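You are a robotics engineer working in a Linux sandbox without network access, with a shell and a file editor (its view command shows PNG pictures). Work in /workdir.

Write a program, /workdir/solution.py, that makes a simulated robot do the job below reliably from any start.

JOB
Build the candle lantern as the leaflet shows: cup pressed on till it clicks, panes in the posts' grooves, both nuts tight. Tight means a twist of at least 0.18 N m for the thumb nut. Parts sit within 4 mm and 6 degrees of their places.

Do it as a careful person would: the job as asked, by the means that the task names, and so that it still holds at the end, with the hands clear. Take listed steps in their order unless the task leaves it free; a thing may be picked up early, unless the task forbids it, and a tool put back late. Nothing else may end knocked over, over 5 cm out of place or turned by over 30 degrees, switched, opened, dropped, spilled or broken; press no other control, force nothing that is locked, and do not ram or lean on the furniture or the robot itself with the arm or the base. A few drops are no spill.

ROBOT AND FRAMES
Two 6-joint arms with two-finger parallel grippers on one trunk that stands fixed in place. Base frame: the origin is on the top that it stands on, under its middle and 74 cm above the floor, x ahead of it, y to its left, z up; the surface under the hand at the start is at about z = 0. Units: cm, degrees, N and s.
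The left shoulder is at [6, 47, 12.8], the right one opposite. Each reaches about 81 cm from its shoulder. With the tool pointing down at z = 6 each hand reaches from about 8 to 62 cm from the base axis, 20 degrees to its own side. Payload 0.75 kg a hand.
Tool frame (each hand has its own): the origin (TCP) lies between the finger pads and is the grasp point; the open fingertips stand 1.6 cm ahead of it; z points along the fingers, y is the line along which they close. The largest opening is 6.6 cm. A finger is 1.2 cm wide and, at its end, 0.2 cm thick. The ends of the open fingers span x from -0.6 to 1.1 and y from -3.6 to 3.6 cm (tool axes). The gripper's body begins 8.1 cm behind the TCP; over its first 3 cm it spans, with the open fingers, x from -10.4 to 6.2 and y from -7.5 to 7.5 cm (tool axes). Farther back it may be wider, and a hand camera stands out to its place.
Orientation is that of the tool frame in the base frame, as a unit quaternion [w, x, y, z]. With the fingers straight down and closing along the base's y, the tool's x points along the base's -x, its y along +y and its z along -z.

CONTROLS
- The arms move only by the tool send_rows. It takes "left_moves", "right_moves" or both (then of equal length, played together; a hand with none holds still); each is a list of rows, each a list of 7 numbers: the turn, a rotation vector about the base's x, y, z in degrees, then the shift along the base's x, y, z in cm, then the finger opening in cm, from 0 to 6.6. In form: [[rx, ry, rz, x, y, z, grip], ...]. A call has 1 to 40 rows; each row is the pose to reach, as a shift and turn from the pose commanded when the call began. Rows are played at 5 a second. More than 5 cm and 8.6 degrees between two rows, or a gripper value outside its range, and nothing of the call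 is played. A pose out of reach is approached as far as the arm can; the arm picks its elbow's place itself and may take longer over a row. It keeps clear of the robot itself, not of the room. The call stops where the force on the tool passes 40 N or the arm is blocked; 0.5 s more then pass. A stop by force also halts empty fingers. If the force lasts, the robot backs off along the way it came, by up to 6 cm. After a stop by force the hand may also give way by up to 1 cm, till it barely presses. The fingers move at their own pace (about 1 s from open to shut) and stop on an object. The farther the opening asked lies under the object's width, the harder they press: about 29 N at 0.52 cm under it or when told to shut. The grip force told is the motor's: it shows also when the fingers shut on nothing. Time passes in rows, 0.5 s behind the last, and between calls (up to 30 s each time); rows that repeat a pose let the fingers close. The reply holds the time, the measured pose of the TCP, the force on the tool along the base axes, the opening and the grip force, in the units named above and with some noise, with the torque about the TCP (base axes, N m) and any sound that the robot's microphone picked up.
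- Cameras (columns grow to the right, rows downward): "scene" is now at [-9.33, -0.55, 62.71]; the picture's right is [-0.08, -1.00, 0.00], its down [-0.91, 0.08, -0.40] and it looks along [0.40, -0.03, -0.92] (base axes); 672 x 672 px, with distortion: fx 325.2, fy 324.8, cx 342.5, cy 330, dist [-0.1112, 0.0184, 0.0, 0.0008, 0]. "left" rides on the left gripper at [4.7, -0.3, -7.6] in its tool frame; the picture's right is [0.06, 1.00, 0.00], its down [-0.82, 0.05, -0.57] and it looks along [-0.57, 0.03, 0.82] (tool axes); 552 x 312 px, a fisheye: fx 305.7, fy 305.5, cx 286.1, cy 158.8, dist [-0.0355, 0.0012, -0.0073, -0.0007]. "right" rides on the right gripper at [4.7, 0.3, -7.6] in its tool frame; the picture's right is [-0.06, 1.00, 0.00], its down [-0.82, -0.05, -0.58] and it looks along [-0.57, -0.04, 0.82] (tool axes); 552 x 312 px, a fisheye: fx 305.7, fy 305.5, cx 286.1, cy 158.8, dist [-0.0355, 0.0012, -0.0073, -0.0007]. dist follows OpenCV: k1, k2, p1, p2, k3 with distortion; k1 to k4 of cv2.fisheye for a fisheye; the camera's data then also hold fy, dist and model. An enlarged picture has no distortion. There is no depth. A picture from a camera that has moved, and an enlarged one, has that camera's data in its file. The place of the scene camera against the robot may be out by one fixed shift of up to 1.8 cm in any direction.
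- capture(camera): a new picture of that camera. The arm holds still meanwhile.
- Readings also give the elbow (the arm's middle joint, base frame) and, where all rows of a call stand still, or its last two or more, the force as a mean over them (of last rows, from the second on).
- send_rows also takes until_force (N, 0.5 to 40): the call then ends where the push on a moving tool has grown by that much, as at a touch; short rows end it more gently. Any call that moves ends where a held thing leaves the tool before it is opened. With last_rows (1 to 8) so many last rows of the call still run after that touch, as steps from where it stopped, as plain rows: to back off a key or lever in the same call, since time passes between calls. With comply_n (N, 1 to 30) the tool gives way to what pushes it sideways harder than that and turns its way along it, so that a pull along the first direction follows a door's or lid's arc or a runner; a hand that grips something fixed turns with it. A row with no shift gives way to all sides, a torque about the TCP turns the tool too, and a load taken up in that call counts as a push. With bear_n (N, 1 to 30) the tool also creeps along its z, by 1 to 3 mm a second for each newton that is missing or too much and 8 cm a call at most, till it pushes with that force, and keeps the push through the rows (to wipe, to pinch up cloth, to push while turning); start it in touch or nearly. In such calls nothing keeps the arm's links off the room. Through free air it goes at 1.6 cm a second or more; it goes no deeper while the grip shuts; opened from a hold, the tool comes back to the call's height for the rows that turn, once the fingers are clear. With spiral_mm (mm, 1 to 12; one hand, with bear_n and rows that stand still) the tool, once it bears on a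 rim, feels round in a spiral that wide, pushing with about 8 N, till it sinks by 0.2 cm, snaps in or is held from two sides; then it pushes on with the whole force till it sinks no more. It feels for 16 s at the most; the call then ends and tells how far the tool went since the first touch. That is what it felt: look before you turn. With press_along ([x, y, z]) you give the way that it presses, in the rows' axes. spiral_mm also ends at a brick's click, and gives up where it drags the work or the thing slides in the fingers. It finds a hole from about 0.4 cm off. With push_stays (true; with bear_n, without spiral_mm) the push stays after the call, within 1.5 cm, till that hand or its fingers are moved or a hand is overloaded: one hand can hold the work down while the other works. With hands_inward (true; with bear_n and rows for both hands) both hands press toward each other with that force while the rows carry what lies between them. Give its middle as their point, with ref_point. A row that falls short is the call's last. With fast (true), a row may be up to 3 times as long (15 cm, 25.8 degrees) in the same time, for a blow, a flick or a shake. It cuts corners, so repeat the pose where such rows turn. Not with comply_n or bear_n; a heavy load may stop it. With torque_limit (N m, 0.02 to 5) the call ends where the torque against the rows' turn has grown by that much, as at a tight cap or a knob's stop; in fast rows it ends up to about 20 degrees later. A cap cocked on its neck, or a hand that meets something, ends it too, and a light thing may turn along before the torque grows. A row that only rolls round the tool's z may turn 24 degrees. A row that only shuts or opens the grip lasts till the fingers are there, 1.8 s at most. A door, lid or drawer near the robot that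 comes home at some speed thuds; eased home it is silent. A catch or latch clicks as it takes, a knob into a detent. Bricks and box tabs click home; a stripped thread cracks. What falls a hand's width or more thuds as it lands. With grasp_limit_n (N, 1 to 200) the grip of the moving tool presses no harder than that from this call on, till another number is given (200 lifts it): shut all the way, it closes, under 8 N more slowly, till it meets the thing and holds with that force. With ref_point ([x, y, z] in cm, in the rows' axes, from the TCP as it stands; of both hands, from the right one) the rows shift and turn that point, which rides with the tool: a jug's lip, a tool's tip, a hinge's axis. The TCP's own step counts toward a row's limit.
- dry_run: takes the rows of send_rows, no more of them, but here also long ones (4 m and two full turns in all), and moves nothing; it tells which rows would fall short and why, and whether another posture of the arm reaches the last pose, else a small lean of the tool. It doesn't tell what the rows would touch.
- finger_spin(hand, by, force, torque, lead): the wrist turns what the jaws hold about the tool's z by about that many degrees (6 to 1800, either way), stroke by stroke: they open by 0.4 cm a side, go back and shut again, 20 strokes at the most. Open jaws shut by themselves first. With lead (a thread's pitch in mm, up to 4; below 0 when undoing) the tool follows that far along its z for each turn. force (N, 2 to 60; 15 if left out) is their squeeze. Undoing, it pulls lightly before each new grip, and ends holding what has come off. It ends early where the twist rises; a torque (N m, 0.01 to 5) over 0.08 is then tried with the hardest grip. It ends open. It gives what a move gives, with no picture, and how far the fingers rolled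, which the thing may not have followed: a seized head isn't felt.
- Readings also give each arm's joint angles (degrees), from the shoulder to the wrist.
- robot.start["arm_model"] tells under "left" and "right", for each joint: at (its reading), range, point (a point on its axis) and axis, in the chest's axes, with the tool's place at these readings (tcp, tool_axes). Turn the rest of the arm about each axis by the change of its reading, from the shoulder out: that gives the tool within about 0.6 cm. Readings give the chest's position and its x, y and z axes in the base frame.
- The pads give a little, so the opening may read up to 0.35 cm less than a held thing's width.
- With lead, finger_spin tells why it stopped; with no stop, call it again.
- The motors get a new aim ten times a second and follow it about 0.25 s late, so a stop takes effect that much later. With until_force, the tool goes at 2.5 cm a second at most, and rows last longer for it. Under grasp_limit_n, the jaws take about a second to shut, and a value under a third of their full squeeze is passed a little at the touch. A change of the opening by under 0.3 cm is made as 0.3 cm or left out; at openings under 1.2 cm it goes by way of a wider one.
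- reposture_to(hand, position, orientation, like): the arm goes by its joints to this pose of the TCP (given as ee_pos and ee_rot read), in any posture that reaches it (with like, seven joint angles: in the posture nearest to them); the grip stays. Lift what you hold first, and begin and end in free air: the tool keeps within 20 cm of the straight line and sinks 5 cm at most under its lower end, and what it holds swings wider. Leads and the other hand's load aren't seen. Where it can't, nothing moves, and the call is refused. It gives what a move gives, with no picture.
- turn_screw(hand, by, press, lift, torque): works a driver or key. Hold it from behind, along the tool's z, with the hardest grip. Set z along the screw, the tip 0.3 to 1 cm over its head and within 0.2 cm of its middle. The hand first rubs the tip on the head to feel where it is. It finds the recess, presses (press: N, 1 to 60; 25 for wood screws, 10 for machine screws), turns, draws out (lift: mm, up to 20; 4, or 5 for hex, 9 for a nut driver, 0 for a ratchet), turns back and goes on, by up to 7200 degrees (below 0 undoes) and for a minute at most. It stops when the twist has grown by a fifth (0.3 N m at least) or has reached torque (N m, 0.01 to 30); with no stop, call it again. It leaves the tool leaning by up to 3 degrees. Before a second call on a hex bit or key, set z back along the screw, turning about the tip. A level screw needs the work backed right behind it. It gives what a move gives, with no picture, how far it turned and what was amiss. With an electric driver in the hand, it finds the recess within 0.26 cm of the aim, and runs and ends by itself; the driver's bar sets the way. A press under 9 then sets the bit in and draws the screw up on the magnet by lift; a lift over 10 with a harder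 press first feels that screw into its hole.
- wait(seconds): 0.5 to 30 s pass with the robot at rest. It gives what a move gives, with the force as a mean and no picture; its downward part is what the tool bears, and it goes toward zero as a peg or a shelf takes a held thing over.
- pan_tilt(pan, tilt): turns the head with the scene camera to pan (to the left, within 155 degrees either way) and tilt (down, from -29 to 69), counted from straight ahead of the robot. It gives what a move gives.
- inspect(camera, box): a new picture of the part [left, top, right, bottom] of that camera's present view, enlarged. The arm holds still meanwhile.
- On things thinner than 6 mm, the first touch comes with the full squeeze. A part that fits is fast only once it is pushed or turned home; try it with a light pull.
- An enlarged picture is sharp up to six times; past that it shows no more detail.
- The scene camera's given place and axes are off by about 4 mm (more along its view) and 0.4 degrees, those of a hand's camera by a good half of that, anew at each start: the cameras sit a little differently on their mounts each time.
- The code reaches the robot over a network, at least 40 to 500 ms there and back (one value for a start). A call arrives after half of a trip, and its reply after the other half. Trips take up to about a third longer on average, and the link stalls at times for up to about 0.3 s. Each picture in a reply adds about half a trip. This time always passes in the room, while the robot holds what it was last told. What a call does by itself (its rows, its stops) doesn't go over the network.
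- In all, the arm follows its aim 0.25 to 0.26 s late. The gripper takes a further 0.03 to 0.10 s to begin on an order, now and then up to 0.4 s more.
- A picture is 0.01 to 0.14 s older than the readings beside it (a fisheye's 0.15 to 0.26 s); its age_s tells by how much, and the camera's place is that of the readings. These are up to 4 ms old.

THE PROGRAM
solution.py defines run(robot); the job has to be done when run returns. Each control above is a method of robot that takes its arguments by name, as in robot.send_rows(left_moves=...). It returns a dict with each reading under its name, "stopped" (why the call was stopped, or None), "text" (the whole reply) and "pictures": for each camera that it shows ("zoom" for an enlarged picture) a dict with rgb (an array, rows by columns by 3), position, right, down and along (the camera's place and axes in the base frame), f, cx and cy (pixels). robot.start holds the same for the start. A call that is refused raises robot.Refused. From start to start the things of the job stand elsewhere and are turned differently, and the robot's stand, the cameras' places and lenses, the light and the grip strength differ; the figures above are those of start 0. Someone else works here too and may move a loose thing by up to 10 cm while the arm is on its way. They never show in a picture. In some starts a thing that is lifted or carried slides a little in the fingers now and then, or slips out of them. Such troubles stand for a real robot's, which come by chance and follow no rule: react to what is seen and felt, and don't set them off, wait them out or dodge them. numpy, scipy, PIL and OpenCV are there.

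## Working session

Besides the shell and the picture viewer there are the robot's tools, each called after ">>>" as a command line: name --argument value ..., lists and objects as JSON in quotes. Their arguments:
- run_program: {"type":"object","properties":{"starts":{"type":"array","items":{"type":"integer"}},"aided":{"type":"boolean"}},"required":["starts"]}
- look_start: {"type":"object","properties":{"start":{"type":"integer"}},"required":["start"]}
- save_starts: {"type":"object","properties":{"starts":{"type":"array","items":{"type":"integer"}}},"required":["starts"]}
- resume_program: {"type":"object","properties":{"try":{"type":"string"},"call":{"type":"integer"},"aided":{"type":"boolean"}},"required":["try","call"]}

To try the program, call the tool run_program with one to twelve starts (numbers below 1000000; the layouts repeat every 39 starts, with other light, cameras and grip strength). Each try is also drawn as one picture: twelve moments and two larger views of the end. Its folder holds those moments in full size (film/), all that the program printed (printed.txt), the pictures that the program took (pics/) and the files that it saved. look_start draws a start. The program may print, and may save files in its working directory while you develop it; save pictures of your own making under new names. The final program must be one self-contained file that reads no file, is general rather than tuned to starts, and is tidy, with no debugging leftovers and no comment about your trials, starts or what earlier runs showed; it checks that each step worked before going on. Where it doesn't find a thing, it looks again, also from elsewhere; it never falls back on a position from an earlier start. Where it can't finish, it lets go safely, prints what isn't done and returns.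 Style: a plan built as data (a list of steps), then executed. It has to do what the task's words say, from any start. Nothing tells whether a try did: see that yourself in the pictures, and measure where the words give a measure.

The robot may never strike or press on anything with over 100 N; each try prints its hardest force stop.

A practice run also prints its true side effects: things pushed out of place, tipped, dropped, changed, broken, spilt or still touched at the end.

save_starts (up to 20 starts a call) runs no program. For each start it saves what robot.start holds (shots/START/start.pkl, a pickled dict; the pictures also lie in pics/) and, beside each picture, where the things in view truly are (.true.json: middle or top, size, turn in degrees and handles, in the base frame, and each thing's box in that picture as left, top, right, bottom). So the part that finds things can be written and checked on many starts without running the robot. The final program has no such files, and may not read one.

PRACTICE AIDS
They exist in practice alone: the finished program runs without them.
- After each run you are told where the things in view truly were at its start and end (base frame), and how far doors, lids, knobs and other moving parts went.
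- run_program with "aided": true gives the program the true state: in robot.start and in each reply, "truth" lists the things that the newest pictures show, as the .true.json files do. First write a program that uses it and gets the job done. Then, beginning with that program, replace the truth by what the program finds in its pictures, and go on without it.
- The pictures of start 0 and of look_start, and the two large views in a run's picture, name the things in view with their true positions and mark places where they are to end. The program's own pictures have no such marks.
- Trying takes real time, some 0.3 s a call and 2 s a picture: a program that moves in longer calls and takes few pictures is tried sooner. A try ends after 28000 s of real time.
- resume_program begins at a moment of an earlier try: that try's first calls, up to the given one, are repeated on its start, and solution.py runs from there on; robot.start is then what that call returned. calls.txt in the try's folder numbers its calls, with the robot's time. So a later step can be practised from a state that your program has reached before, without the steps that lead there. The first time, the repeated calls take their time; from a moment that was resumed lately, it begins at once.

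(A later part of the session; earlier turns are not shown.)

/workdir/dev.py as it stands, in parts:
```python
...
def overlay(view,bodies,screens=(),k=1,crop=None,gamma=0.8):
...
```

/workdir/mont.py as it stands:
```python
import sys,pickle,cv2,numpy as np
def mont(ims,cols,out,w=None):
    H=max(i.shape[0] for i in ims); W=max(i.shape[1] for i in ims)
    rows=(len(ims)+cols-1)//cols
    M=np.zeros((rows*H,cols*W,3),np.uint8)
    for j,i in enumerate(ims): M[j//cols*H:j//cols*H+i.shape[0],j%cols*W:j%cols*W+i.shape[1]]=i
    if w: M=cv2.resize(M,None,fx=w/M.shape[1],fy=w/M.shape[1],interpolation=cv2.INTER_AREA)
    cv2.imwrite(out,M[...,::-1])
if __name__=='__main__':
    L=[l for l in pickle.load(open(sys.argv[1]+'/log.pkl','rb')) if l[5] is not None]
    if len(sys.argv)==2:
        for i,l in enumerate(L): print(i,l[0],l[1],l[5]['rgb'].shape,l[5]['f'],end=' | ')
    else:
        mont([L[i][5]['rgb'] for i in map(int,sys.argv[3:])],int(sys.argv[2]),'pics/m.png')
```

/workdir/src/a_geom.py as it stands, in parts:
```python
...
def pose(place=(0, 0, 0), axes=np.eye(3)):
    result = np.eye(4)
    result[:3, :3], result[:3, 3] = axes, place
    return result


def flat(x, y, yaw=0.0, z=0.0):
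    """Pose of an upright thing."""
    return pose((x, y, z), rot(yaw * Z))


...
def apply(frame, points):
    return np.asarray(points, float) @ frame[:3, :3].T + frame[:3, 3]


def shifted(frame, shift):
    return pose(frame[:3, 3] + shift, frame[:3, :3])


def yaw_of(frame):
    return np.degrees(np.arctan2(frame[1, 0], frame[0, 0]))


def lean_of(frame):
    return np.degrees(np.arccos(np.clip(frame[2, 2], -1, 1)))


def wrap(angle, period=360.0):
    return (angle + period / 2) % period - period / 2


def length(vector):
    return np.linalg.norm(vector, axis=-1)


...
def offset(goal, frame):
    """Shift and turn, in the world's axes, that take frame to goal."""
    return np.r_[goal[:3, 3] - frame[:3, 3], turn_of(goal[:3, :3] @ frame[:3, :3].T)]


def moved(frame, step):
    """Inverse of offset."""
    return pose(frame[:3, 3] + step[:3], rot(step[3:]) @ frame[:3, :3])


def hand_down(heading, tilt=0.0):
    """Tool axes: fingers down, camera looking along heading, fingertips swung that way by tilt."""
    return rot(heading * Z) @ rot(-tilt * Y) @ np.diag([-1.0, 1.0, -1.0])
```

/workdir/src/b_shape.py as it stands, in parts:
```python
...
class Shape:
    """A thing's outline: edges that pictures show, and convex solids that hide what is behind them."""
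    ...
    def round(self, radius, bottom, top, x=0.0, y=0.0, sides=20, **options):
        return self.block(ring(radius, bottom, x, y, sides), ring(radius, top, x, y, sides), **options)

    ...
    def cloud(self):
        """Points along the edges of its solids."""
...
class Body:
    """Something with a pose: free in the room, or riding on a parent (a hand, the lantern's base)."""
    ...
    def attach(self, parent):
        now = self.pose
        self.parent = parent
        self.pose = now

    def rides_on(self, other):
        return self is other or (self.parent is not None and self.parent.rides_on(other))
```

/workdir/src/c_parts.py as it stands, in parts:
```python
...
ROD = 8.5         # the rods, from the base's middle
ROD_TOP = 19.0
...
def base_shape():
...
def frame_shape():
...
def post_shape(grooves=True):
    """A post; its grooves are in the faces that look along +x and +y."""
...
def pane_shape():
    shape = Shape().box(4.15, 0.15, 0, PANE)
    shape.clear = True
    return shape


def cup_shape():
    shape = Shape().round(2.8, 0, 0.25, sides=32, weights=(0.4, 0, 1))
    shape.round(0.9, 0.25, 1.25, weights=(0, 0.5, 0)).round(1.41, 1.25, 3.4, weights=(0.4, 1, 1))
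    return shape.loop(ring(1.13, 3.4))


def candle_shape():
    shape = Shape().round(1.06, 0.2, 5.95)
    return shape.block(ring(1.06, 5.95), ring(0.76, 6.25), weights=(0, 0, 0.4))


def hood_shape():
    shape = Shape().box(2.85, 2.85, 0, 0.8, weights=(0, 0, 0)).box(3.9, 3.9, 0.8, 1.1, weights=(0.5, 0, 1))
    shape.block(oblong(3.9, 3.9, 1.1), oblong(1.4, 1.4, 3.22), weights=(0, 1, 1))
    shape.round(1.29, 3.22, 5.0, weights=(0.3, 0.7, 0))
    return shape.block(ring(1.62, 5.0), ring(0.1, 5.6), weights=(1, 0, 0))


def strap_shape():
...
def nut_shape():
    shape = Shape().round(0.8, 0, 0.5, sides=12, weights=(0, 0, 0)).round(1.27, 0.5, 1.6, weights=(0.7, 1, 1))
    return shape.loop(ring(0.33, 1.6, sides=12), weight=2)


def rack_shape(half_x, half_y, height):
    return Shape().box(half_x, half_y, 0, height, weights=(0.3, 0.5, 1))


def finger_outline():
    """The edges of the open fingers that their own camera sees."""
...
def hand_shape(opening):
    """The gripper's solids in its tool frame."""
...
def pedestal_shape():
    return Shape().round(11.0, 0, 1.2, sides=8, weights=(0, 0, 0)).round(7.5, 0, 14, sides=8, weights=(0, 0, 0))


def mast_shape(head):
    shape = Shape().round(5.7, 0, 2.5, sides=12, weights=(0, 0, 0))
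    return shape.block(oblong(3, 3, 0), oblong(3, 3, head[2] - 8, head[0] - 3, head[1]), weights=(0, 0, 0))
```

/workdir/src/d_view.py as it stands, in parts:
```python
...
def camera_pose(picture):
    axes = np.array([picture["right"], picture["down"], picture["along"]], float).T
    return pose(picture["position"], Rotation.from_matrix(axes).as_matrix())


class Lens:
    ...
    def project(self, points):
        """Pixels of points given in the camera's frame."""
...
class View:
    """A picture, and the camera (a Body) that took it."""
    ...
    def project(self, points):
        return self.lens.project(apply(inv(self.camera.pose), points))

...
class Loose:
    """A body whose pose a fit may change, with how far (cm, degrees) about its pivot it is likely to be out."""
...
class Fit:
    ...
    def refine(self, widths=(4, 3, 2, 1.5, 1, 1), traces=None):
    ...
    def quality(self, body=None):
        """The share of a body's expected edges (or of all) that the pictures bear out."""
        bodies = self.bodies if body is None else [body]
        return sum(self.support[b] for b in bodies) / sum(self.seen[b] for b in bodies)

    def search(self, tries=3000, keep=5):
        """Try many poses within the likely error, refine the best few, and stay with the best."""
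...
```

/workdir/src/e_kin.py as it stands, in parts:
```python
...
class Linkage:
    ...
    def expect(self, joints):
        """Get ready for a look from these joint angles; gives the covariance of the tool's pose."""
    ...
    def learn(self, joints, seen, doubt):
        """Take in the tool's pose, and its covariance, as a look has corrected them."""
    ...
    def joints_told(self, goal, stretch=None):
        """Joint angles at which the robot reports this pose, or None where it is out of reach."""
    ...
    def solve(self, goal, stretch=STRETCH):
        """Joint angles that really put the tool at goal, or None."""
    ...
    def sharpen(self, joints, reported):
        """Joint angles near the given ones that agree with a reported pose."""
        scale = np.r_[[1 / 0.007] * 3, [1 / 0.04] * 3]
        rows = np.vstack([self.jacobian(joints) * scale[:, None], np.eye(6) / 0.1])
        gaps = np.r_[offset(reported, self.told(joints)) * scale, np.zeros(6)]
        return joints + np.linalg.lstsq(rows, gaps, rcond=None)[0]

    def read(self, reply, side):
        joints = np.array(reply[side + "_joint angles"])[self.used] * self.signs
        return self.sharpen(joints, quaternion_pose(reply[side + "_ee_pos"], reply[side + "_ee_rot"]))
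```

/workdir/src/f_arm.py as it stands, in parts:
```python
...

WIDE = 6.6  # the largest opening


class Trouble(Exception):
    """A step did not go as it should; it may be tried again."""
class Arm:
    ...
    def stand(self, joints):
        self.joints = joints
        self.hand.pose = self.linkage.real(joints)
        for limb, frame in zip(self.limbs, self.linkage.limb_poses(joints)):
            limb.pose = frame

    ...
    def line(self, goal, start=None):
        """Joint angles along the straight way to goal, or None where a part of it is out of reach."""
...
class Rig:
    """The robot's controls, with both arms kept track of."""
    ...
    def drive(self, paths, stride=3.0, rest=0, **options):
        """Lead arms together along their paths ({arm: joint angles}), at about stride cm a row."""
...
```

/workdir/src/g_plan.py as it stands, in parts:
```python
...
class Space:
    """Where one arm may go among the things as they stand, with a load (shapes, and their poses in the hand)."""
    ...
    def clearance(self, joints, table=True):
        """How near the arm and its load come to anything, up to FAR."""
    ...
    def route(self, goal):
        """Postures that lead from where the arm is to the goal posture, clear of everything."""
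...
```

```bash
cd /workdir; python - <<'E'
s=open('/workdir/src/c_parts.py').read()
s=s.replace('''    return Shape().round(11.0, 0, 1.2, sides=8, weights=(0, 0, 0)).round(7.5, 0, 14, sides=8, weights=(0, 0, 0))
''','''    shape = Shape().round(11.0, 0, 1.2, sides=8, weights=(0, 0, 0)).round(7.5, 0, 14, sides=8, weights=(0, 0, 0))
    return shape.box(7, 6, 0, 7, x=-13, weights=(0, 0, 0))
''')
s+='''

PAD = 0.25  # the middle of the finger pads, along the tool's x


class Kind:
    """A kind of part: its shape, the turn that leaves it looking the same, and how it is gripped."""

    def __init__(self, name, shape, period, width=0.0, points=(), every=15, depth=0.0):
        self.name, self.shape, self.period, self.width, self.depth = name, shape, period, width, depth
        self.holds = list(product(np.array(points, float), range(0, 360, every)))
        self.round = period == 15
        self.height = shape.cloud[:, 2].max()
        self.point = np.array([PAD, 0, depth])  # where the hand holds it, in the tool's frame

    def grips(self, tilt):
        """Poses of the tool in the part's frame."""
        return [pose(point, hand_down(heading, tilt)) @ pose(-self.point) for point, heading in self.holds]

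    def hover(self, tool):
        """The pose from which the hand looks at the part and comes down on it."""
        return tool @ pose(-max(5.0, self.height - self.holds[0][0][2] - self.depth + 3.6) * Z)


BASE = Kind("base", base_shape(), 180)
CUP = Kind("cup", cup_shape(), 15, 2.82, [(0, 0, 2.4)], depth=0.5)
CANDLE = Kind("candle", candle_shape(), 15, 2.12, [(0, 0, 4.7)], depth=0.3)
CORNER_POST = Kind("post", post_shape(), 360, 2.18, [(0, 0, 11.3)], 90)
GLASS = Kind("pane", pane_shape(), 180, 0.3, [(0, 0, 10.4)], 180)
TOP_FRAME = Kind("frame", frame_shape(), 180, 3.8, [(0, 4.9, 0.9), (0, -4.9, 0.9)], 180, 0.95)
HOOD = Kind("hood", hood_shape(), 90, 3.24, [(0, 0, 4.6)], depth=0.4)
STRAP = Kind("strap", strap_shape(), 180, 1.8, [(0, 0, 7.5)], 180, 0.3)
NUT = Kind("nut", nut_shape(), 15, 2.54, [(0, 0, 1.1)], depth=0.95)
POST_RACK = Kind("post rack", rack_shape(2.17, 11.0, 2.0), 180)
PANE_RACK = Kind("pane rack", rack_shape(5.2, 10.0, 2.73), 180)


class Part(Body):
    def __init__(self, kind, frame):
        super().__init__(kind.name, kind.shape, frame)
        self.kind = kind
'''
open('/workdir/src/c_parts.py','w').write(s)
s=open('/workdir/src/f_arm.py').read()
s+='''
    def slide(self, arm, goal, stride=1.5):
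        """Take the tool straight to goal."""
        path = arm.line(goal)
        if path is None:
            raise Trouble(f"the {arm.side} hand does not reach")
        if self.drive({arm: path}, stride):
            raise Trouble(f"the {arm.side} hand met something")

    def nudge(self, arm, goal, point, shift):
        """Shift a point of the tool, and take back a part of the tool's turn from goal."""
        at = arm.hand.pose @ pose(point)
        turn = offset(goal, at)[3:]
        self.slide(arm, moved(at, np.r_[shift, 0.6 * turn * (length(turn) > 0.5)]) @ pose(-np.asarray(point)))

    def settle(self, arm, goal, point=(0, 0, 0), within=0.08, tries=6):
        """Correct until a point of the tool is where it belongs at goal."""
        for _ in range(tries):
            miss = apply(goal, point) - apply(arm.hand.pose, point)
            if length(miss * [1, 1, 0.6]) < within:
                break
            self.nudge(arm, goal, point, 0.7 * miss)

    def creep(self, arm, goal, point=(0, 0, 0), step=0.15, push=0.6, way=-Z):
        """Go along way to goal in small steps, until the aim is push ahead of a halted tool; gives the way left."""
        lag = 0.0
        while True:
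            before = apply(arm.hand.pose, point)
            miss = apply(goal, point) - before
            left = miss @ way
            if left < 0.05 or lag > push:
                return left
            ahead = np.clip(left, 0.12, step)
            self.nudge(arm, goal, point, 0.6 * (miss - left * way) + ahead * way)
            gone = (apply(arm.hand.pose, point) - before) @ way
            lag = 0.0 if gone > 0.6 * ahead else lag + ahead - gone
'''
open('/workdir/src/f_arm.py','w').write(s)
E
cat > src/h_sight.py <<'E'


# ---------------------------------------------------------------- looking

def on_table(body, shift, turn):
    """A thing that stands flat may be out along the table and about the vertical only."""
    return Loose(body, (shift, shift, 0), (0, 0, 0 if body.kind.round else turn))


class Sight:
    """Takes pictures, and corrects the poses of things, hands and cameras by them."""

    GOOD = 0.5  # the least quality of a fit that is believed

    def __init__(self, rig, things):
        self.rig, self.things = rig, things
        pictures = rig.robot.start["pictures"]
        self.lenses = {name: Lens(pictures[name]) for name in ("scene", "left", "right")}
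        self.head = Body("scene camera", None, camera_pose(pictures["scene"]))

    def view(self, arm=None, points=None):
        """A picture from an arm's camera, or else the scene camera; enlarged around points where they are given."""
        name, camera = (arm.side, arm.camera) if arm else ("scene", self.head)
        if points is None:
            picture = self.rig.robot.capture(camera=name)["pictures"][name]
        else:
            lens = self.lenses[name]
            pixels = lens.project(apply(inv(camera.pose), points))
            low, high = pixels.min(0), pixels.max(0)
            side = int(np.clip((high - low).max() + 24, lens.size.max() / 6, lens.size.min()))
            corner = np.clip((low + high - side) / 2, 0, lens.size - side).astype(int)
            box = [*corner.tolist(), *(corner + side).tolist()]
            picture = self.rig.robot.inspect(camera=name, box=box)["pictures"]["zoom"]
        if arm:
            arm.stand(arm.linkage.sharpen(arm.joints, camera_pose(picture) @ inv(arm.mount)))
        return View(picture, camera)

    def screens(self):
        return [thing for thing in self.things if thing.name != "mast"]

    def measure(self, arm, views, bodies, loose, search=True, least=GOOD):
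        """Fit bodies to the views, with the arm's hand loose too; a poor fit changes nothing and gives None."""
        if arm:
            loose = [Loose(arm.hand, doubt=arm.linkage.expect(arm.joints)), *loose]
        fit = Fit(views, bodies, loose, self.screens())
        fit = fit.search() if search else fit.refine()
        if fit.quality(bodies[0]) < least:
            for item in loose:
                item.undo()
            return None
        if arm:
            root = loose[0].root
            arm.linkage.learn(arm.joints, arm.hand.pose, root @ fit.doubt[:6, :6] @ root.T)
            arm.stand(arm.joints)
        return fit

    def find_fingers(self, arm, views):
        """Correct the place of a hand's camera by where it sees the open fingers."""
        fingers = Body("fingers", finger_outline(), parent=arm.hand)
        arm.camera.local = arm.mount
        return Fit(views, [fingers], [Loose(arm.camera, 0.2, 0.25)]).search().quality()
E
cat > src/j_job.py <<'E'


# ---------------------------------------------------------------- the job

PARKED = np.array([0.0, -20.0, 80.0, 0.0, 120.0, 0.0])


class Workshop:
    """The robot, what it knows of the table, and the moves that all steps are made of."""

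    def __init__(self, robot):
        self.rig = Rig(robot)
        self.left, self.right = self.arms = self.rig.arms
        self.things = [body for arm in self.arms for body in (arm.hand, *arm.limbs, arm.pedestal)]
        self.sight = Sight(self.rig, self.things)
        self.things.append(Body("mast", mast_shape(self.sight.head.place)))

    def parts(self, kind=None):
        return [thing for thing in self.things if isinstance(thing, Part) and kind in (None, thing.kind)]

    @property
    def base(self):
        return self.parts(BASE)[0]

    def other(self, arm):
        return self.right if arm is self.left else self.left

    def space(self, arm, without=(), **options):
        """The arm's free space; the other arm is left out while it can still be sent away."""
        return Space(arm, [thing for thing in self.things if thing not in without], **options)

    def go(self, arm, joints, stride=3.5):
        if joints is None:
            raise Trouble(f"the {arm.side} hand does not reach")
        if self.rig.drive({arm: self.space(arm).route(joints)}, stride):
            raise Trouble(f"the {arm.side} arm met something")

    def park(self, *arms):
        for arm in arms or self.arms:
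            if np.abs(arm.joints - PARKED).max() > 4:
                self.go(arm, PARKED)

    def viewpoints(self, arm, target, rolls):
        """Postures from which the arm's camera looks at a point, one for each roll of the tool."""
        space, outward = self.space(arm), target - arm.linkage.shoulder
        bearing = np.degrees(np.arctan2(outward[1], outward[0]))
        for roll in rolls:
            for tilt, distance in product((10, 25, 40, 55), (30, 35, 40)):
                axes = hand_down(bearing, tilt) @ rot(roll * Z)
                place = target - axes @ (distance * np.array([-0.45, 0, 0.89]) + arm.mount[:3, 3])
                joints = arm.linkage.solve(pose(place, axes))
                if space.clearance(joints) >= FAR - 0.5:
                    yield joints
                    break

    def calibrate(self, arm, anchor, rolls):
        """Learn the errors of an arm by looking at a thing whose pose is known."""
        views = []
        for joints in self.viewpoints(arm, anchor.place + 3 * Z, rolls):
            self.go(arm, joints)
            views.append(self.sight.view(arm))
            self.sight.measure(arm, views[-1:], [anchor], [on_table(anchor, 0.05, 0.1)])
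        return views


def bearing_of(arm, place):
    outward = place - arm.linkage.shoulder
    return np.degrees(np.arctan2(outward[1], outward[0]))


def rod_grip(arm, base_pose, side, tilt):
    """The tool's pose that holds one of the base's rods near its top."""
    place = apply(base_pose, (side * ROD, 0, ROD_TOP - 1.6))
    return pose(place, hand_down(bearing_of(arm, place), tilt)) @ pose((-PAD, 0, -0.2))


class Carry:
    """A way for both hands to carry the base by its rods to another spot."""

    def __init__(self, shop, spot, side, tilts, lift, turning):
        self.shop, self.spot, self.tilts, self.lift, self.turning = shop, spot, tilts, lift, turning
        self.sides = dict(zip(shop.arms, (side, -side)))
        yaw = yaw_of(shop.base.pose)
        self.turn = wrap(yaw_of(spot) % 180 - (wrap(yaw + 90 - 90 * side - 90) + 90), 720)

    def poses(self):
        start = self.shop.base.pose
        shift, (early, late) = self.spot[:3, 3] - start[:3, 3], self.turning
        shares = np.linspace(0, 1, int(length(shift) / 2 + abs(self.turn) / 8) + 2)
        high = [moved(start, np.r_[shift * share + self.lift * Z,
                                   self.turn * np.clip((share - early) / (late - early), 0, 1) * Z]) for share in shares]
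        return [start, *high, shifted(high[-1], -self.lift * Z)]

    def tool(self, arm, base_pose):
        return rod_grip(arm, base_pose, self.sides[arm], self.tilts[self.shop.arms.index(arm)])

    def feasible(self):
        shop, poses = self.shop, self.poses()
        load = [thing for thing in shop.things if thing.rides_on(shop.base)]
        away = [body for arm in shop.arms for body in (arm.hand, *arm.limbs)]
        spaces = {arm: shop.space(arm, load + away, opening=2.6) for arm in shop.arms}
        hand = hand_shape(2.6)
        for frame in poses[1:-1] + poses[:1] + poses[-1:]:
            tools = [self.tool(arm, frame) for arm in shop.arms]
            if any(arm.linkage.solve(tool) is None for arm, tool in zip(shop.arms, tools)):
                return False
        for frame in poses[1:-1]:
            tools = [self.tool(arm, frame) for arm in shop.arms]
            if (spaces[shop.left].distance(BASE.shape, frame) < min(1.0, spaces[shop.left].distance(BASE.shape, poses[1]))
                    or gap(hand, tools[0], hand, tools[1]) < 1.5
                    or min(spaces[arm].clearance(arm.linkage.solve(tool)) for arm, tool in zip(shop.arms, tools)) < 1.0):
                return False
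        return True
E
cat > harness.py <<'E'
"""dev only: logging, checkpoints, truth"""
from dev import *
import dev,os
LOG=open('log.txt','w') if not os.getcwd().rstrip('/').endswith('workdir') else sys.stdout
class Counted:
    def __init__(s,robot,n=0): s.__dict__.update(r=robot,n=n,truth=None,last=None,t=0,pic=None)
    def __getattr__(s,k):
        a=getattr(s.r,k)
        if k in('start','Refused'): return a
        def f(**kw):
            s.__dict__['n']+=1; r=a(**kw); s.__dict__['last']=r
            if r.get('truth'): s.__dict__['truth']=r['truth']
            if 't' in r: s.__dict__['t']=r['t']
            if r.get('stopped'): log('STOPPED',r['stopped'])
            extra=[l for l in r['text'].split('\n') if not l.startswith(('t:','left_','right_','chest','head pan','left joints allow','right joints allow','taken','truth'))] if k not in('capture','inspect') else []
            if extra: log('EXTRA',extra)
            return r
        return f
R=[None]
def log(*a):
    print('[%d %.0fs]'%((R[0].n,R[0].t) if R[0] else (0,0)),*a,file=LOG,flush=True)
def fmt(T): return '(%.2f %.2f %.2f y%.1f l%.1f)'%(*T[:3,3],yaw_of(T),lean_of(T))
_measure=Sight.measure
def measure(self,arm,views,bodies,loose,*a,**k):
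    t=time.process_time(); h0=arm.hand.pose if arm else None; fits=[]
    _undo=Loose.undo; shots=[]
    def draw():
        if not shots: shots.append([overlay(v,bodies,self.screens()) for v in views])
    def undo(s): draw(); _undo(s)
    _q=Fit.quality
    def q(s,b=None): fits[:]=[s]; return _q(s,b)
    Loose.undo=undo; Fit.quality=q
    try: f=_measure(self,arm,views,bodies,loose,*a,**k)
    finally: Loose.undo=_undo; Fit.quality=_q
    draw(); os.makedirs('ov',exist_ok=True); mont(shots[0],len(views),'ov/%04d.jpg'%R[0].n)
    log('look',arm.side[0] if arm else '-','OK' if f else 'FAIL',' '.join('%s %.2f/%d'%(b.name,fits[0].quality(b),fits[0].seen[b]) for b in bodies),'| hand',offset(arm.hand.pose,h0) if arm else '',
        *['| %s %s'%(l.body.name,offset(l.frame(),(l.first if l.body.parent is None else l.body.parent.pose@l.first)@l.pivot)) for l in loose[:3]],'%.1fs'%(time.process_time()-t))
    return f
Sight.measure=measure
def wrap_robot(robot,n=0): R[0]=Counted(robot,n); return R[0]
def save(shop,tag=''):
    r=shop.rig.robot; shop.rig.robot=None; rep=shop.rig.reply; shop.rig.reply=None
    pickle.dump((shop,r.n),open('state_%d.pkl'%r.n,'wb')); shop.rig.robot=r; shop.rig.reply=rep; log('SAVED',tag)
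def load(robot,path):
    shop,n=pickle.load(open('/workdir/runs/'+path,'rb')); shop.rig.robot=wrap_robot(robot,n); return shop
NAMES={'lantern base':BASE,'beeswax candle':CANDLE,'corner post':CORNER_POST,'glass pane':GLASS,'top frame':TOP_FRAME,'copper hood':HOOD,'strap handle':STRAP,'candle cup':CUP,'thumb nut':NUT}
def seed(shop,truth):
    for t in truth:
        k=NAMES[t['name']]; shop.things.append(Part(k,flat(*t['centre'][:2],t['yaw'],{CORNER_POST:2.0,GLASS:0.5}.get(k,0))))
    for k,r in((CORNER_POST,POST_RACK),(GLASS,PANE_RACK)):
        p=np.array([b.place for b in shop.parts(k)]); rack=Part(r,flat(p[:,0].mean(),p[:,1].mean())); shop.things.append(rack)
        for b in shop.parts(k): b.attach(rack)
def show_truth(*names):
    for t in R[0].truth or []:
        if any(n in t['name'] for n in names): log('   truth',t['name'],t['centre'],t['yaw'],t['tilt'],t['foot_top_z'])
E
cat > solution.py <<'E'
import sys; sys.path.insert(0,'/workdir')
from harness import *
def run(robot):
    robot=wrap_robot(robot); shop=Workshop(robot); rig=shop.rig; S=shop.sight
    fv={a:[View(robot.start['pictures'][a.side],a.camera)] for a in shop.arms}
    rig.drive({a:[a.linkage.solve(pose(np.r_[a.hand.place[:2]*0.85+a.linkage.shoulder[:2]*0.15,31],a.hand.pose[:3,:3])),PARKED] for a in shop.arms})
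    for a in shop.arms:
        fv[a].append(S.view(a)); log('fingers',S.find_fingers(a,fv[a]),offset(a.camera.local,a.mount))
    robot.pan_tilt(pan=0,tilt=62)
    p=robot.capture(camera='scene')['pictures']['scene']; S.head.pose=camera_pose(p); seed(shop,robot.truth)
    big=[shop.base,*shop.parts(TOP_FRAME),*shop.parts(POST_RACK),*shop.parts(PANE_RACK)]
    whole=View(p,S.head)
    for b in big+[p for p in shop.parts() if p.parent is None and p not in big]: S.measure(None,[whole],[b],[on_table(b,1.0,1.5)])
    views=[S.view(None,apply(b.pose,b.shape.cloud)) for b in big]
    S.measure(None,views,big,[Loose(S.head,(0,0,0.8),(0.5,0.5,0)),*[on_table(b,1,1) for b in big]],False)
    S.measure(None,views,big,[Loose(S.head,(0,0,0.8),(0.5,0.5,0)),*[on_table(b,1,1) for b in big]],False)
    for b in [p for p in shop.parts() if p.parent is None and p not in big]: S.measure(None,[whole],[b],[on_table(b,0.5,1.5)])
    for b in shop.parts(): log(b.name,fmt(b.pose))
    for a,rack in zip(shop.arms,big[2:]):
        shop.calibrate(a,shop.base,(0,-80,80,160)); shop.calibrate(a,big[1] if a is shop.left else rack,(0,90)); shop.park(a)
        log(a.linkage.errors, np.sqrt(np.diag(a.linkage.doubt)))
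    save(shop,'calibrated')
E
```

```text
(no output)
```

>>> run_program --starts '[5]' --aided true

```text
start 5: the program ran to its end; ended at 64 s after 35 calls; force stops 0; side effects: none; picture: runs/011_start5/film.png
truly, at the start (base frame, cm): lantern base middle [31.1, -0.7, 9.5], turned -163.0 degrees; beeswax candle middle [14.0, -1.1, 3.5], turned 154.0 degrees; corner post middle [42.5, 30.4, 8.5], turned -90.0 degrees; glass pane middle [40.5, -24.4, 7.0], turned 0.0 degrees; corner post middle [42.5, 24.8, 8.5], turned 0.0 degrees; glass pane middle [40.5, -29.4, 7.0], turned 0.0 degrees; corner post middle [42.5, 19.2, 8.5], turned -90.0 degrees; glass pane middle [40.5, -34.6, 7.0], turned 0.0 degrees; corner post middle [42.5, 13.6, 8.5], turned 180.0 degrees; glass pane middle [40.5, -39.4, 7.0], turned 0.0 degrees; top frame middle [13.7, 26.9, 0.8], turned -157.0 degrees; copper hood middle [24.9, -26.6, 2.8], turned 123.0 degrees; strap handle middle [29.8, -45.3, 3.8], turned -92.0 degrees; candle cup middle [12.7, -19.2, 1.7], turned 74.0 degrees; thumb nut middle [24.4, -13.4, 0.8], turned 17.0 degrees; thumb nut middle [43.1, -49.9, 0.8], turned 27.0 degrees
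truly, at the end (base frame, cm): lantern base middle [31.1, -0.7, 9.5], turned -163.0 degrees; beeswax candle middle [14.0, -1.1, 3.5], turned 154.0 degrees; corner post middle [42.5, 30.4, 8.5], turned -90.0 degrees; glass pane middle [40.5, -24.4, 7.0], turned 0.0 degrees; corner post middle [42.5, 24.8, 8.5], turned 0.0 degrees; glass pane middle [40.5, -29.4, 7.0], turned 0.0 degrees; corner post middle [42.5, 19.2, 8.5], turned -90.0 degrees; glass pane middle [40.5, -34.6, 7.0], turned 0.0 degrees; corner post middle [42.5, 13.6, 8.5], turned 180.0 degrees; glass pane middle [40.5, -39.4, 7.0], turned 0.0 degrees; top frame middle [13.7, 26.9, 0.8], turned -157.0 degrees; copper hood middle [24.9, -26.6, 2.8], turned 123.0 degrees; strap handle middle [29.8, -45.3, 3.8], turned -92.0 degrees; candle cup middle [12.7, -19.2, 1.7], turned 74.0 degrees; thumb nut middle [24.4, -13.4, 0.8], turned 17.0 degrees; thumb nut middle [43.1, -49.9, 0.8], turned 27.0 degrees
```

```bash
cd /workdir; d=$(ls -d runs/* | tail -1); ls $d; cat $d/log.txt
```

```text
calls.txt
film
film.png
log.txt
ov
pics
printed.txt
solution.py
state_35.pkl
[2 2s] fingers 0.9499025478507119 [-0.02  0.13 -0.25  0.11 -0.   -0.02]
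[3 2s] fingers 0.969657177073646 [ 0.01 -0.09  0.04 -0.14  0.03 -0.17]
[5 4s] look - OK base 0.88/147 | hand  | base [-0.97 -0.7  -0.   -0.    0.    0.75] 0.3s
[5 4s] look - OK frame 0.94/153 | hand  | frame [-1.14 -0.68 -0.   -0.    0.    0.54] 0.1s
[5 4s] look - OK post rack 0.85/45 | hand  | post rack [-1.35 -0.74 -0.   -0.   -0.    0.16] 0.1s
[5 4s] look - OK pane rack 0.75/67 | hand  | pane rack [-0.67 -0.88  0.   -0.   -0.    0.4 ] 0.1s
[5 4s] look - OK candle 0.74/19 | hand  | candle [-0.58 -0.72 -0.    0.    0.    0.  ] 0.1s
[5 4s] look - OK hood 0.84/73 | hand  | hood [-0.72 -0.96  0.   -0.    0.    0.2 ] 0.1s
[5 4s] look - OK strap 0.80/68 | hand  | strap [-0.65 -1.06  0.   -0.    0.    0.37] 0.1s
[5 4s] look - OK cup 0.75/45 | hand  | cup [-0.8  -1.02 -0.   -0.    0.   -0.  ] 0.1s
[5 4s] look - OK nut 0.92/16 | hand  | nut [-0.79 -0.86 -0.    0.   -0.   -0.  ] 0.1s
[5 4s] look - OK nut 0.89/14 | hand  | nut [-0.51 -1.05  0.    0.   -0.    0.  ] 0.1s
[9 4s] look - OK base 0.89/430 frame 0.95/466 post rack 0.78/156 pane rack 0.72/197 | hand  | scene camera [-0.   -0.   -0.52  0.45 -0.59  0.  ] | base [ 0.53  0.47 -0.    0.    0.   -0.07] | frame [0.59 0.44 0.   0.   0.   0.08] 0.3s
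[9 4s] look - OK base 0.89/430 frame 0.95/465 post rack 0.77/156 pane rack 0.72/196 | hand  | scene camera [-0.   -0.   -0.02  0.01 -0.03  0.  ] | base [ 0.03  0.01 -0.    0.    0.   -0.  ] | frame [ 0.03  0.    0.    0.   -0.    0.01] 0.2s
[9 4s] look - OK candle 0.73/19 | hand  | candle [ 0.34  0.47  0.   -0.    0.    0.  ] 0.1s
[9 4s] look - OK hood 0.86/72 | hand  | hood [ 0.43  0.66  0.   -0.    0.   -0.01] 0.1s
[9 4s] look - OK strap 0.79/71 | hand  | strap [ 0.33  0.73 -0.    0.   -0.   -0.16] 0.1s
[9 4s] look - OK cup 0.75/46 | hand  | cup [ 0.49  0.63 -0.   -0.    0.   -0.  ] 0.1s
[9 4s] look - OK nut 0.94/17 | hand  | nut [ 0.46  0.53  0.   -0.    0.    0.  ] 0.1s
[9 4s] look - OK nut 0.83/14 | hand  | nut [ 0.26  0.67 -0.   -0.    0.    0.  ] 0.1s
[9 4s] base (30.68 -0.92 -0.00 y-162.3 l0.0)
[9 4s] candle (13.76 -1.35 0.00 y154.0 l0.0)
[9 4s] post (41.97 30.24 2.00 y-89.8 l0.0)
[9 4s] pane (40.27 -24.71 0.50 y0.2 l0.0)
[9 4s] post (41.99 24.64 2.00 y0.2 l0.0)
[9 4s] pane (40.28 -29.71 0.50 y0.2 l0.0)
[9 4s] post (42.01 19.04 2.00 y-89.8 l0.0)
[9 4s] pane (40.30 -34.91 0.50 y0.2 l0.0)
[9 4s] post (42.03 13.44 2.00 y-179.8 l0.0)
[9 4s] pane (40.32 -39.71 0.50 y0.2 l0.0)
[9 4s] frame (13.18 26.66 0.00 y-156.4 l0.0)
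[9 4s] hood (24.61 -26.90 0.00 y123.2 l0.0)
[9 4s] strap (29.49 -45.63 -0.00 y-91.8 l0.0)
[9 4s] cup (12.39 -19.60 -0.00 y74.0 l0.0)
[9 4s] nut (24.07 -13.74 0.00 y17.0 l0.0)
[9 4s] nut (42.85 -50.27 -0.00 y27.0 l0.0)
[9 4s] post rack (42.00 21.84 -0.00 y0.2 l0.0)
[9 4s] pane rack (40.29 -32.26 0.00 y0.2 l0.0)
[11 10s] look l OK base 0.87/246 | hand [-0.2  -0.68  0.18  0.86 -3.79 -4.16] | base [ 0.  0.  0. -0.  0. -0.] 0.2s
[13 14s] look l OK base 0.86/224 | hand [-0.06 -0.29 -0.2  -0.58  0.19 -0.35] | base [ 0.01  0.03  0.   -0.    0.    0.  ] 0.2s
[15 19s] look l OK base 0.82/234 | hand [-0.25 -0.28 -0.16  0.04  0.49  0.24] | base [ 0.04  0.02  0.   -0.    0.   -0.06] 0.2s
[17 23s] look l OK base 0.88/206 | hand [ 0.08  0.13  0.04  0.09 -0.22  0.07] | base [-0.02 -0.03 -0.    0.   -0.   -0.01] 0.2s
[19 28s] look l OK frame 0.89/226 | hand [-0.22 -0.25  0.11 -0.39 -0.26 -0.22] | frame [-0.01  0.05 -0.   -0.    0.    0.06] 0.2s
[21 32s] look l OK frame 0.92/216 | hand [ 0.03  0.16 -0.13  0.46  0.21 -0.04] | frame [ 0.   -0.04  0.   -0.   -0.   -0.02] 0.2s
[22 37s] [-0.32 -0.63  0.7   2.78 -2.13  3.62 -0.6   0.16  0.1   0.18 -1.17 -0.62  0.23  0.25 -0.16 -0.07 -0.06  0.01 -0.01  0.02  0.15  0.05  0.    0.04 -0.04  0.14 -0.   -0.09] [0.46 0.45 0.45 0.19 0.32 0.43 0.28 0.5  0.59 0.56 0.14 0.1  0.15 0.35 0.27 0.45 0.04 0.04 0.06 0.11 0.12 0.4  0.05 0.05 0.05 0.13 0.13 0.12]
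[24 41s] look r OK base 0.85/238 | hand [ 0.23 -0.79  0.46 -0.61  0.28 -3.39] | base [-0.  0. -0.  0. -0.  0.] 0.2s
[26 44s] look r OK base 0.83/227 | hand [-0.4   0.45 -0.42  0.21 -0.03  0.19] | base [ 0.04 -0.02  0.    0.    0.   -0.05] 0.2s
[28 50s] look r OK base 0.82/223 | hand [ 0.29  0.42 -0.06  0.26 -0.19  0.77] | base [-0.01 -0.04 -0.    0.   -0.   -0.1 ] 0.2s
[30 53s] look r OK base 0.88/227 | hand [-0.09 -0.02  0.04 -0.27  0.12  0.26] | base [ 0.02  0.01 -0.    0.    0.   -0.07] 0.2s
[32 58s] look r OK pane rack 0.70/107 | hand [-0.01 -0.04 -0.09  0.15  0.12 -0.25] | pane rack [-0.    0.01  0.   -0.   -0.    0.06] 0.2s
[34 61s] look r OK pane rack 0.55/117 | hand [-0.07  0.   -0.04  0.07  0.16  0.16] | pane rack [ 0.02 -0.01  0.    0.   -0.   -0.05] 0.2s
[35 64s] [ 0.55 -0.69  0.84 -0.55 -0.    3.27 -0.72 -0.12  0.02 -0.02  0.45 -0.4   0.27  0.45 -0.19  0.14 -0.02 -0.09 -0.02  0.02 -0.03  0.04 -0.03  0.01 -0.02  0.03  0.08  0.14] [0.48 0.55 0.54 0.19 0.37 0.46 0.34 0.51 0.6  0.57 0.16 0.1  0.17 0.31 0.23 0.45 0.04 0.04 0.06 0.1  0.13 0.4  0.05 0.05 0.06 0.13 0.14 0.13]
[35 64s] SAVED calibrated
```

```bash
cd /workdir; python - <<'E'
s=open('/workdir/src/c_parts.py').read()
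s=s.replace('''    def hover(self, tool):
        """The pose from which the hand looks at the part and comes down on it."""
        return tool @ pose(-max(5.0, self.height - self.holds[0][0][2] - self.depth + 3.6) * Z)
''','''    def clear_of(self, tool, spare=1.0):
        """The tool drawn back from a grip until the fingertips are off the part."""
        return tool @ pose(-(self.height - self.holds[0][0][2] - self.depth + 1.6 + spare) * Z)
''')
s=s.replace("        self.round = period == 15\n","        self.round = period == 15\n        self.opening = min(width + 2.0, WIDE)\n")
s=s.replace("PAD = 0.25  #","WIDE = 6.6  # the hand's largest opening\nPAD = 0.25  #")
open('/workdir/src/c_parts.py','w').write(s)
s=open('/workdir/src/f_arm.py').read()
s=s.replace("WIDE = 6.6  # the largest opening\n\n\n","")
open('/workdir/src/f_arm.py','w').write(s)
s=open('/workdir/src/j_job.py').read()
s=s[:s.index("def bearing_of")]
s=s.replace('''        space, outward = self.space(arm), target - arm.linkage.shoulder
        bearing = np.degrees(np.arctan2(outward[1], outward[0]))
''','''        space, bearing = self.space(arm), bearing_of(arm, target)
''')
s=s.replace('''class Workshop:''','''def bearing_of(arm, place):
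    outward = place - arm.linkage.shoulder
    return np.degrees(np.arctan2(outward[1], outward[0]))


def outline_points(bodies):
    return np.vstack([apply(body.pose, body.shape.cloud[::3]) for body in bodies])


class Workshop:''')
s=s.rstrip('\n')+'''

    # ------------------------------------------------------------ choosing grips

    def arm_bodies(self):
        return [body for arm in self.arms for body in (arm.hand, *arm.limbs)]

    def grip_cost(self, space, kind, tool, rise):
        """How awkward it is to have the tool at a part, and to come and go there; infinite where it cannot be."""
        linkage = space.linkage
        postures = [linkage.solve(frame) for frame in (tool, kind.clear_of(tool, 1.5), shifted(tool, rise * Z))]
        if any(joints is None for joints in postures) or np.ptp([joints[5] for joints in postures]) > 45:
            return np.inf
        clearance = min(space.clearance(joints, table=False) for joints in postures)
        if clearance < 0.3:
            return np.inf
        return 1 / clearance + (abs(postures[0][5]) / 180)**2 + (abs(postures[0][3]) / 45)**2

    def ways(self, part, goals, rise, tilts=(0,), lift=2.5):
        """The ways (cost, arm, grip, goal) to take a part from where it stands to one of the goals, best first."""
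        kind, found = part.kind, []
        for arm in self.arms:
            space = self.space(arm, [part, *self.arm_bodies()], opening=kind.opening)
            costs = {}

            def cost(tool, height):
                key = (np.round(tool, 2) + 0.0).tobytes()
                if key not in costs:
                    costs[key] = self.grip_cost(space, kind, tool, height)
                return costs[key]

            for tilt in tilts:
                for grip in kind.grips(tilt):
                    taking = cost(part.pose @ grip, lift) + (tilt / 20)**2
                    if taking < np.inf:
                        for goal, turn in product(goals, np.arange(0, 360, kind.period)):
                            turned = goal @ flat(0, 0, turn)
                            found.append((taking + cost(turned @ grip, rise), arm, grip, turned))
        return sorted((way for way in found if way[0] < np.inf), key=lambda way: way[0])

    # ------------------------------------------------------------ taking and letting go

    def spot(self, arm, part, shift):
        """Look with an arm's camera at a part that stands in the room; gives how far it was out."""
        before, views = part.place.copy(), [self.sight.view(arm)]
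        if part.parent is None:
            found = self.sight.measure(arm, views, [part], [on_table(part, shift, 4 * shift)])
        else:
            loose = [Loose(part, 0.05, (1, 1, 1)), on_table(part.parent, shift / 2, shift)]
            found = self.sight.measure(arm, views, [part, part.parent], loose)
        if not found:
            raise Trouble(f"the {part.name} is not where it was")
        return length(part.place - before)

    def pick(self, arm, part, grip, lift=2.5):
        kind, rig = part.kind, self.rig
        self.park(self.other(arm))
        arm.opening = kind.opening
        above = kind.clear_of(part.pose @ grip, 3.0)
        joints = arm.linkage.solve(above)
        self.go(arm, arm.linkage.solve(kind.clear_of(part.pose @ grip, 1.5)) if joints is None else joints)
        self.spot(arm, part, 0.6)
        rig.slide(arm, kind.clear_of(part.pose @ grip, 0.5))
        rig.settle(arm, kind.clear_of(part.pose @ grip, 0.5), within=0.15)
        self.spot(arm, part, 0.15)
        tool = part.pose @ grip
        rig.slide(arm, tool @ pose(-0.8 * Z), 1.0)
        rig.creep(arm, tool, step=0.4, way=tool[:3, 2])
        rig.settle(arm, tool, within=0.1)
        rig.grip([arm], 0.0)
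        if abs(arm.width - kind.width + 0.1) > 0.4:
            rig.grip([arm], kind.opening)
            rig.slide(arm, kind.clear_of(arm.hand.pose))
            raise Trouble(f"the fingers missed the {part.name}")
        held_at = pose(kind.point)
        slack = offset(inv(arm.hand.pose) @ part.pose @ grip @ held_at, held_at) * [1, 0, 1, 0, 1, 0]
        part.parent, arm.held = arm.hand, part
        part.local = moved(held_at, slack) @ inv(held_at) @ inv(grip)
        rig.slide(arm, shifted(arm.hand.pose, lift * Z), 0.8)

    def in_hand(self, arm, slack=1.0):
        """The held part, as loose as the fingers leave it."""
        part = arm.held
        pivot = apply(inv(part.local), part.kind.point)
        return Loose(part, np.array([0.15, 0.04, 0.15]) * slack, np.array([0.4, 1.5, 0.4]) * slack, pivot,
                     arm.hand.pose[:3, :3])

    def release(self, arm, parent=None):
        part = arm.held
        self.rig.grip([arm], part.kind.opening)
        part.attach(parent)
        arm.held = None
        self.rig.slide(arm, part.kind.clear_of(arm.hand.pose), 1.0)

    # ------------------------------------------------------------ moving the base

    def carry_base(self, spot):
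        carry = next((carry for carry in Carry.options(self, spot) if carry.feasible()), None)
        if carry is None:
            raise Trouble("the base cannot be carried there")
        rig, base = self.rig, self.base
        for arm in self.arms:
            arm.opening = 3.0
            self.go(arm, arm.linkage.solve(carry.tool(arm, base.pose) @ pose(-5.5 * Z)))
            self.spot(arm, base, 0.3)
        for arm in self.arms:
            self.spot(arm, base, 0.2)
            rig.slide(arm, carry.tool(arm, base.pose))
            rig.settle(arm, carry.tool(arm, base.pose), within=0.1)
        rig.grip(self.arms, 0.0)
        poses = carry.poses()
        paths = {}
        for arm in self.arms:
            slack = inv(carry.tool(arm, poses[0])) @ arm.hand.pose
            paths[arm] = [arm.linkage.solve(carry.tool(arm, frame) @ slack, 60) for frame in poses[1:]]
        for part, stride in ((slice(1), 0.5), (slice(1, -1), 1.2), (slice(-1, None), 0.4)):
            rig.drive({arm: path[part] for arm, path in paths.items()}, stride)
        rig.drive({arm: path[-1:] for arm, path in paths.items()})
        base.pose = poses[-1]
        rig.grip(self.arms, 3.0)
        rig.drive({arm: [arm.linkage.solve(arm.hand.pose @ pose(-5.5 * Z))] for arm in self.arms}, 1.0)


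class Carry:
    """A way for both hands to carry the base, each by the top of a rod, to another spot."""

    def __init__(self, shop, side, turn, spot, tilts, lift, turning):
        self.shop, self.turn, self.spot, self.lift, self.turning = shop, turn, spot, lift, turning
        self.sides, self.tilts = dict(zip(shop.arms, (side, -side))), dict(zip(shop.arms, tilts))

    @classmethod
    def options(cls, shop, spot):
        """The left hand takes the rod that ends up on its side."""
        turns = [(side, yaw_of(spot) % 180 - 90 - wrap(yaw_of(shop.base.pose) - 90 * side)) for side in (1, -1)]
        for lift, (side, turn), turning, tilts in product(
                (1.5, 3.5, 6.0, 9.5), sorted(turns, key=lambda item: abs(item[1])), ((0, 1), (0.5, 1), (0, 0.5)),
                ((35, 35), (35, 55), (55, 35), (55, 55), (55, 70), (70, 55))):
            yield cls(shop, side, turn, spot, tilts, lift, turning)

    def poses(self):
        start = self.shop.base.pose
        shift, (early, late) = self.spot[:3, 3] - start[:3, 3], self.turning
        shares = np.linspace(0, 1, int(length(shift) / 2.5 + abs(self.turn) / 10) + 2)
        turns = self.turn * np.clip((shares - early) / (late - early), 0, 1)
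        high = [moved(start, np.r_[shift * share + self.lift * Z, turn * Z]) for share, turn in zip(shares, turns)]
        return [start, *high, shifted(high[-1], -self.lift * Z)]

    def tool(self, arm, base_pose):
        place = apply(base_pose, (self.sides[arm] * ROD, 0, ROD_TOP - 1.5))
        return pose(place, hand_down(bearing_of(arm, place), self.tilts[arm])) @ pose((-PAD, 0, -0.2))

    def feasible(self):
        shop, poses, hand = self.shop, self.poses(), hand_shape(3.0)
        tools = [[self.tool(arm, frame) for arm in shop.arms] for frame in poses]
        tools += [[tool @ pose(-5.5 * Z) for tool in pair] for pair in (tools[0], tools[-1])]
        if any(arm.linkage.joints_told(tool, 58) is None for pair in tools for arm, tool in zip(shop.arms, pair)):
            return False
        load = [thing for thing in shop.things if thing.rides_on(shop.base)]
        spaces = [shop.space(arm, load + shop.arm_bodies(), opening=3.0) for arm in shop.arms]
        least = min(1.0, spaces[0].distance(BASE.shape, poses[1]) - 0.05)
        return (all(spaces[0].distance(BASE.shape, frame) > least for frame in poses[2:-1])
                and all(gap(hand, left, hand, right) > 1.5 for left, right in tools)
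                and all(space.clearance(space.linkage.solve(tool)) > 1.0
                        for pair in tools for space, tool in zip(spaces, pair)))
'''
open('/workdir/src/j_job.py','w').write(s)
E
cat > solution.py <<'E'
import sys; sys.path.insert(0,'/workdir')
from harness import *
def run(robot):
    shop=load(robot,'011_start5/state_35.pkl'); rig=shop.rig; S=shop.sight
    for p in shop.parts(): p.kind=[k for k in globals().values() if isinstance(k,Kind) and k.name==p.name][0]
    for part,goal in((shop.parts(CANDLE)[0],flat(24,-19.5)),(shop.parts(NUT)[0],flat(18,-33))):
        t=time.time(); c,arm,grip,goal=shop.ways(part,[goal],2.5)[0]; log('way',c,arm.side,time.time()-t)
        shop.pick(arm,part,grip); log('width',arm.width,fmt(part.pose))
        S.measure(None,[S.view(arm)],[part],[shop.in_hand(arm)]); show_truth(part.name)
        tool=goal@inv(part.local)
        shop.go(arm,arm.linkage.solve(shifted(tool,2.5*Z)))
        S.measure(None,[S.view(arm)],[part],[shop.in_hand(arm)]); show_truth(part.name)
        rig.slide(arm,shifted(tool,0.8*Z)); log('left',rig.creep(arm,shifted(tool,-1*Z),step=0.25),fmt(part.pose),arm.force)
        shop.release(arm); shop.spot(arm,part,0.2); show_truth(part.name); log(fmt(part.pose))
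    shop.park(); save(shop,'cleared')
    shop.carry_base(flat(21,4,30)); shop.park()
    S.measure(None,[S.view(None,outline_points([shop.base]))],[shop.base],[on_table(shop.base,0.5,2)]); show_truth('base'); log(fmt(shop.base.pose))
    save(shop,'carried')
E
```

```text
(no output)
```

>>> resume_program --try "011_start5" --call 35 --aided true

```text
start 5: the program crashed; ended at 72 s after 6 calls; force stops 0; side effects: none; picture: runs/012_start5/film.png
truly, at the start (base frame, cm): lantern base middle [31.1, -0.7, 9.5], turned -163.0 degrees; beeswax candle middle [14.0, -1.1, 3.5], turned 154.0 degrees; corner post middle [42.5, 30.4, 8.5], turned -90.0 degrees; glass pane middle [40.5, -24.4, 7.0], turned 0.0 degrees; corner post middle [42.5, 24.8, 8.5], turned 0.0 degrees; glass pane middle [40.5, -29.4, 7.0], turned 0.0 degrees; corner post middle [42.5, 19.2, 8.5], turned -90.0 degrees; glass pane middle [40.5, -34.6, 7.0], turned 0.0 degrees; corner post middle [42.5, 13.6, 8.5], turned 180.0 degrees; glass pane middle [40.5, -39.4, 7.0], turned 0.0 degrees; top frame middle [13.7, 26.9, 0.8], turned -157.0 degrees; copper hood middle [24.9, -26.6, 2.8], turned 123.0 degrees; strap handle middle [29.8, -45.3, 3.8], turned -92.0 degrees; candle cup middle [12.7, -19.2, 1.7], turned 74.0 degrees; thumb nut middle [24.4, -13.4, 0.8], turned 17.0 degrees; thumb nut middle [43.1, -49.9, 0.8], turned 27.0 degrees
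truly, at the end (base frame, cm): lantern base middle [31.1, -0.7, 9.5], turned -163.0 degrees; beeswax candle middle [14.0, -1.1, 3.5], turned 154.0 degrees; corner post middle [42.5, 30.4, 8.5], turned -90.0 degrees; glass pane middle [40.5, -24.4, 7.0], turned 0.0 degrees; corner post middle [42.5, 24.8, 8.5], turned 0.0 degrees; glass pane middle [40.5, -29.4, 7.0], turned 0.0 degrees; corner post middle [42.5, 19.2, 8.5], turned -90.0 degrees; glass pane middle [40.5, -34.6, 7.0], turned 0.0 degrees; corner post middle [42.5, 13.6, 8.5], turned 180.0 degrees; glass pane middle [40.5, -39.4, 7.0], turned 0.0 degrees; top frame middle [13.7, 26.9, 0.8], turned -157.0 degrees; copper hood middle [24.9, -26.6, 2.8], turned 123.0 degrees; candle cup middle [12.7, -19.2, 1.7], turned 74.0 degrees; thumb nut middle [24.4, -13.4, 0.8], turned 17.0 degrees; thumb nut middle [43.1, -49.9, 0.8], turned 27.0 degrees
Traceback (most recent call last):
  File "solution.py", line 8, in run
    shop.pick(arm,part,grip); log('width',arm.width,fmt(part.pose))
    ~~~~~~~~~^^^^^^^^^^^^^^^
  File "/workdir/src/j_job.py", line 135, in pick
    self.spot(arm, part, 0.15)
    ~~~~~~~~~^^^^^^^^^^^^^^^^^
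  File "/workdir/src/j_job.py", line 122, in spot
    raise Trouble(f"the {part.name} is not where it was")
dev.Trouble: the candle is not where it was
```

```bash
cd /workdir; d=$(ls -d runs/* | tail -1); ls $d; cat $d/log.txt
```

```text
calls.txt
film
film.png
log.txt
ov
pics
printed.txt
solution.py
[35 0s] way 1.4034321366119813 right 0.43985676765441895
[37 69s] look r OK candle 0.57/57 | hand [ 0.   -0.01 -0.07  0.01 -0.07 -0.01] | candle [-0.31 -0.04  0.   -0.    0.   -0.  ] 0.2s
[41 72s] look r FAIL candle 0.38/69 | hand [0. 0. 0. 0. 0. 0.] | candle [0. 0. 0. 0. 0. 0.] 0.1s
```

```bash
cd /workdir; cat > ov.py <<'E'
import sys,glob,cv2
from mont import mont
# ov.py run cols n1 n2 ... ; n prefixed with p = raw picture of that call
a=sys.argv[1:]; d=sorted(glob.glob('/workdir/runs/%s*'%a[0]))[-1] if a[0]!='-' else sorted(glob.glob('/workdir/runs/*'))[-1]
ims=[]
for n in a[2:]:
    f=d+'/ov/%04d.jpg'%int(n) if n.isdigit() else sorted(glob.glob(d+'/'+n))[0]
    ims.append(cv2.imread(f)[...,::-1])
c=int(a[1]); W=max(i.shape[1] for i in ims)*c
mont(ims,c,'/workdir/pics/m.png',1400 if W>1400 or W<1000 else None)
E
python ov.py - 2 37 41
```

```text
(no output)
```

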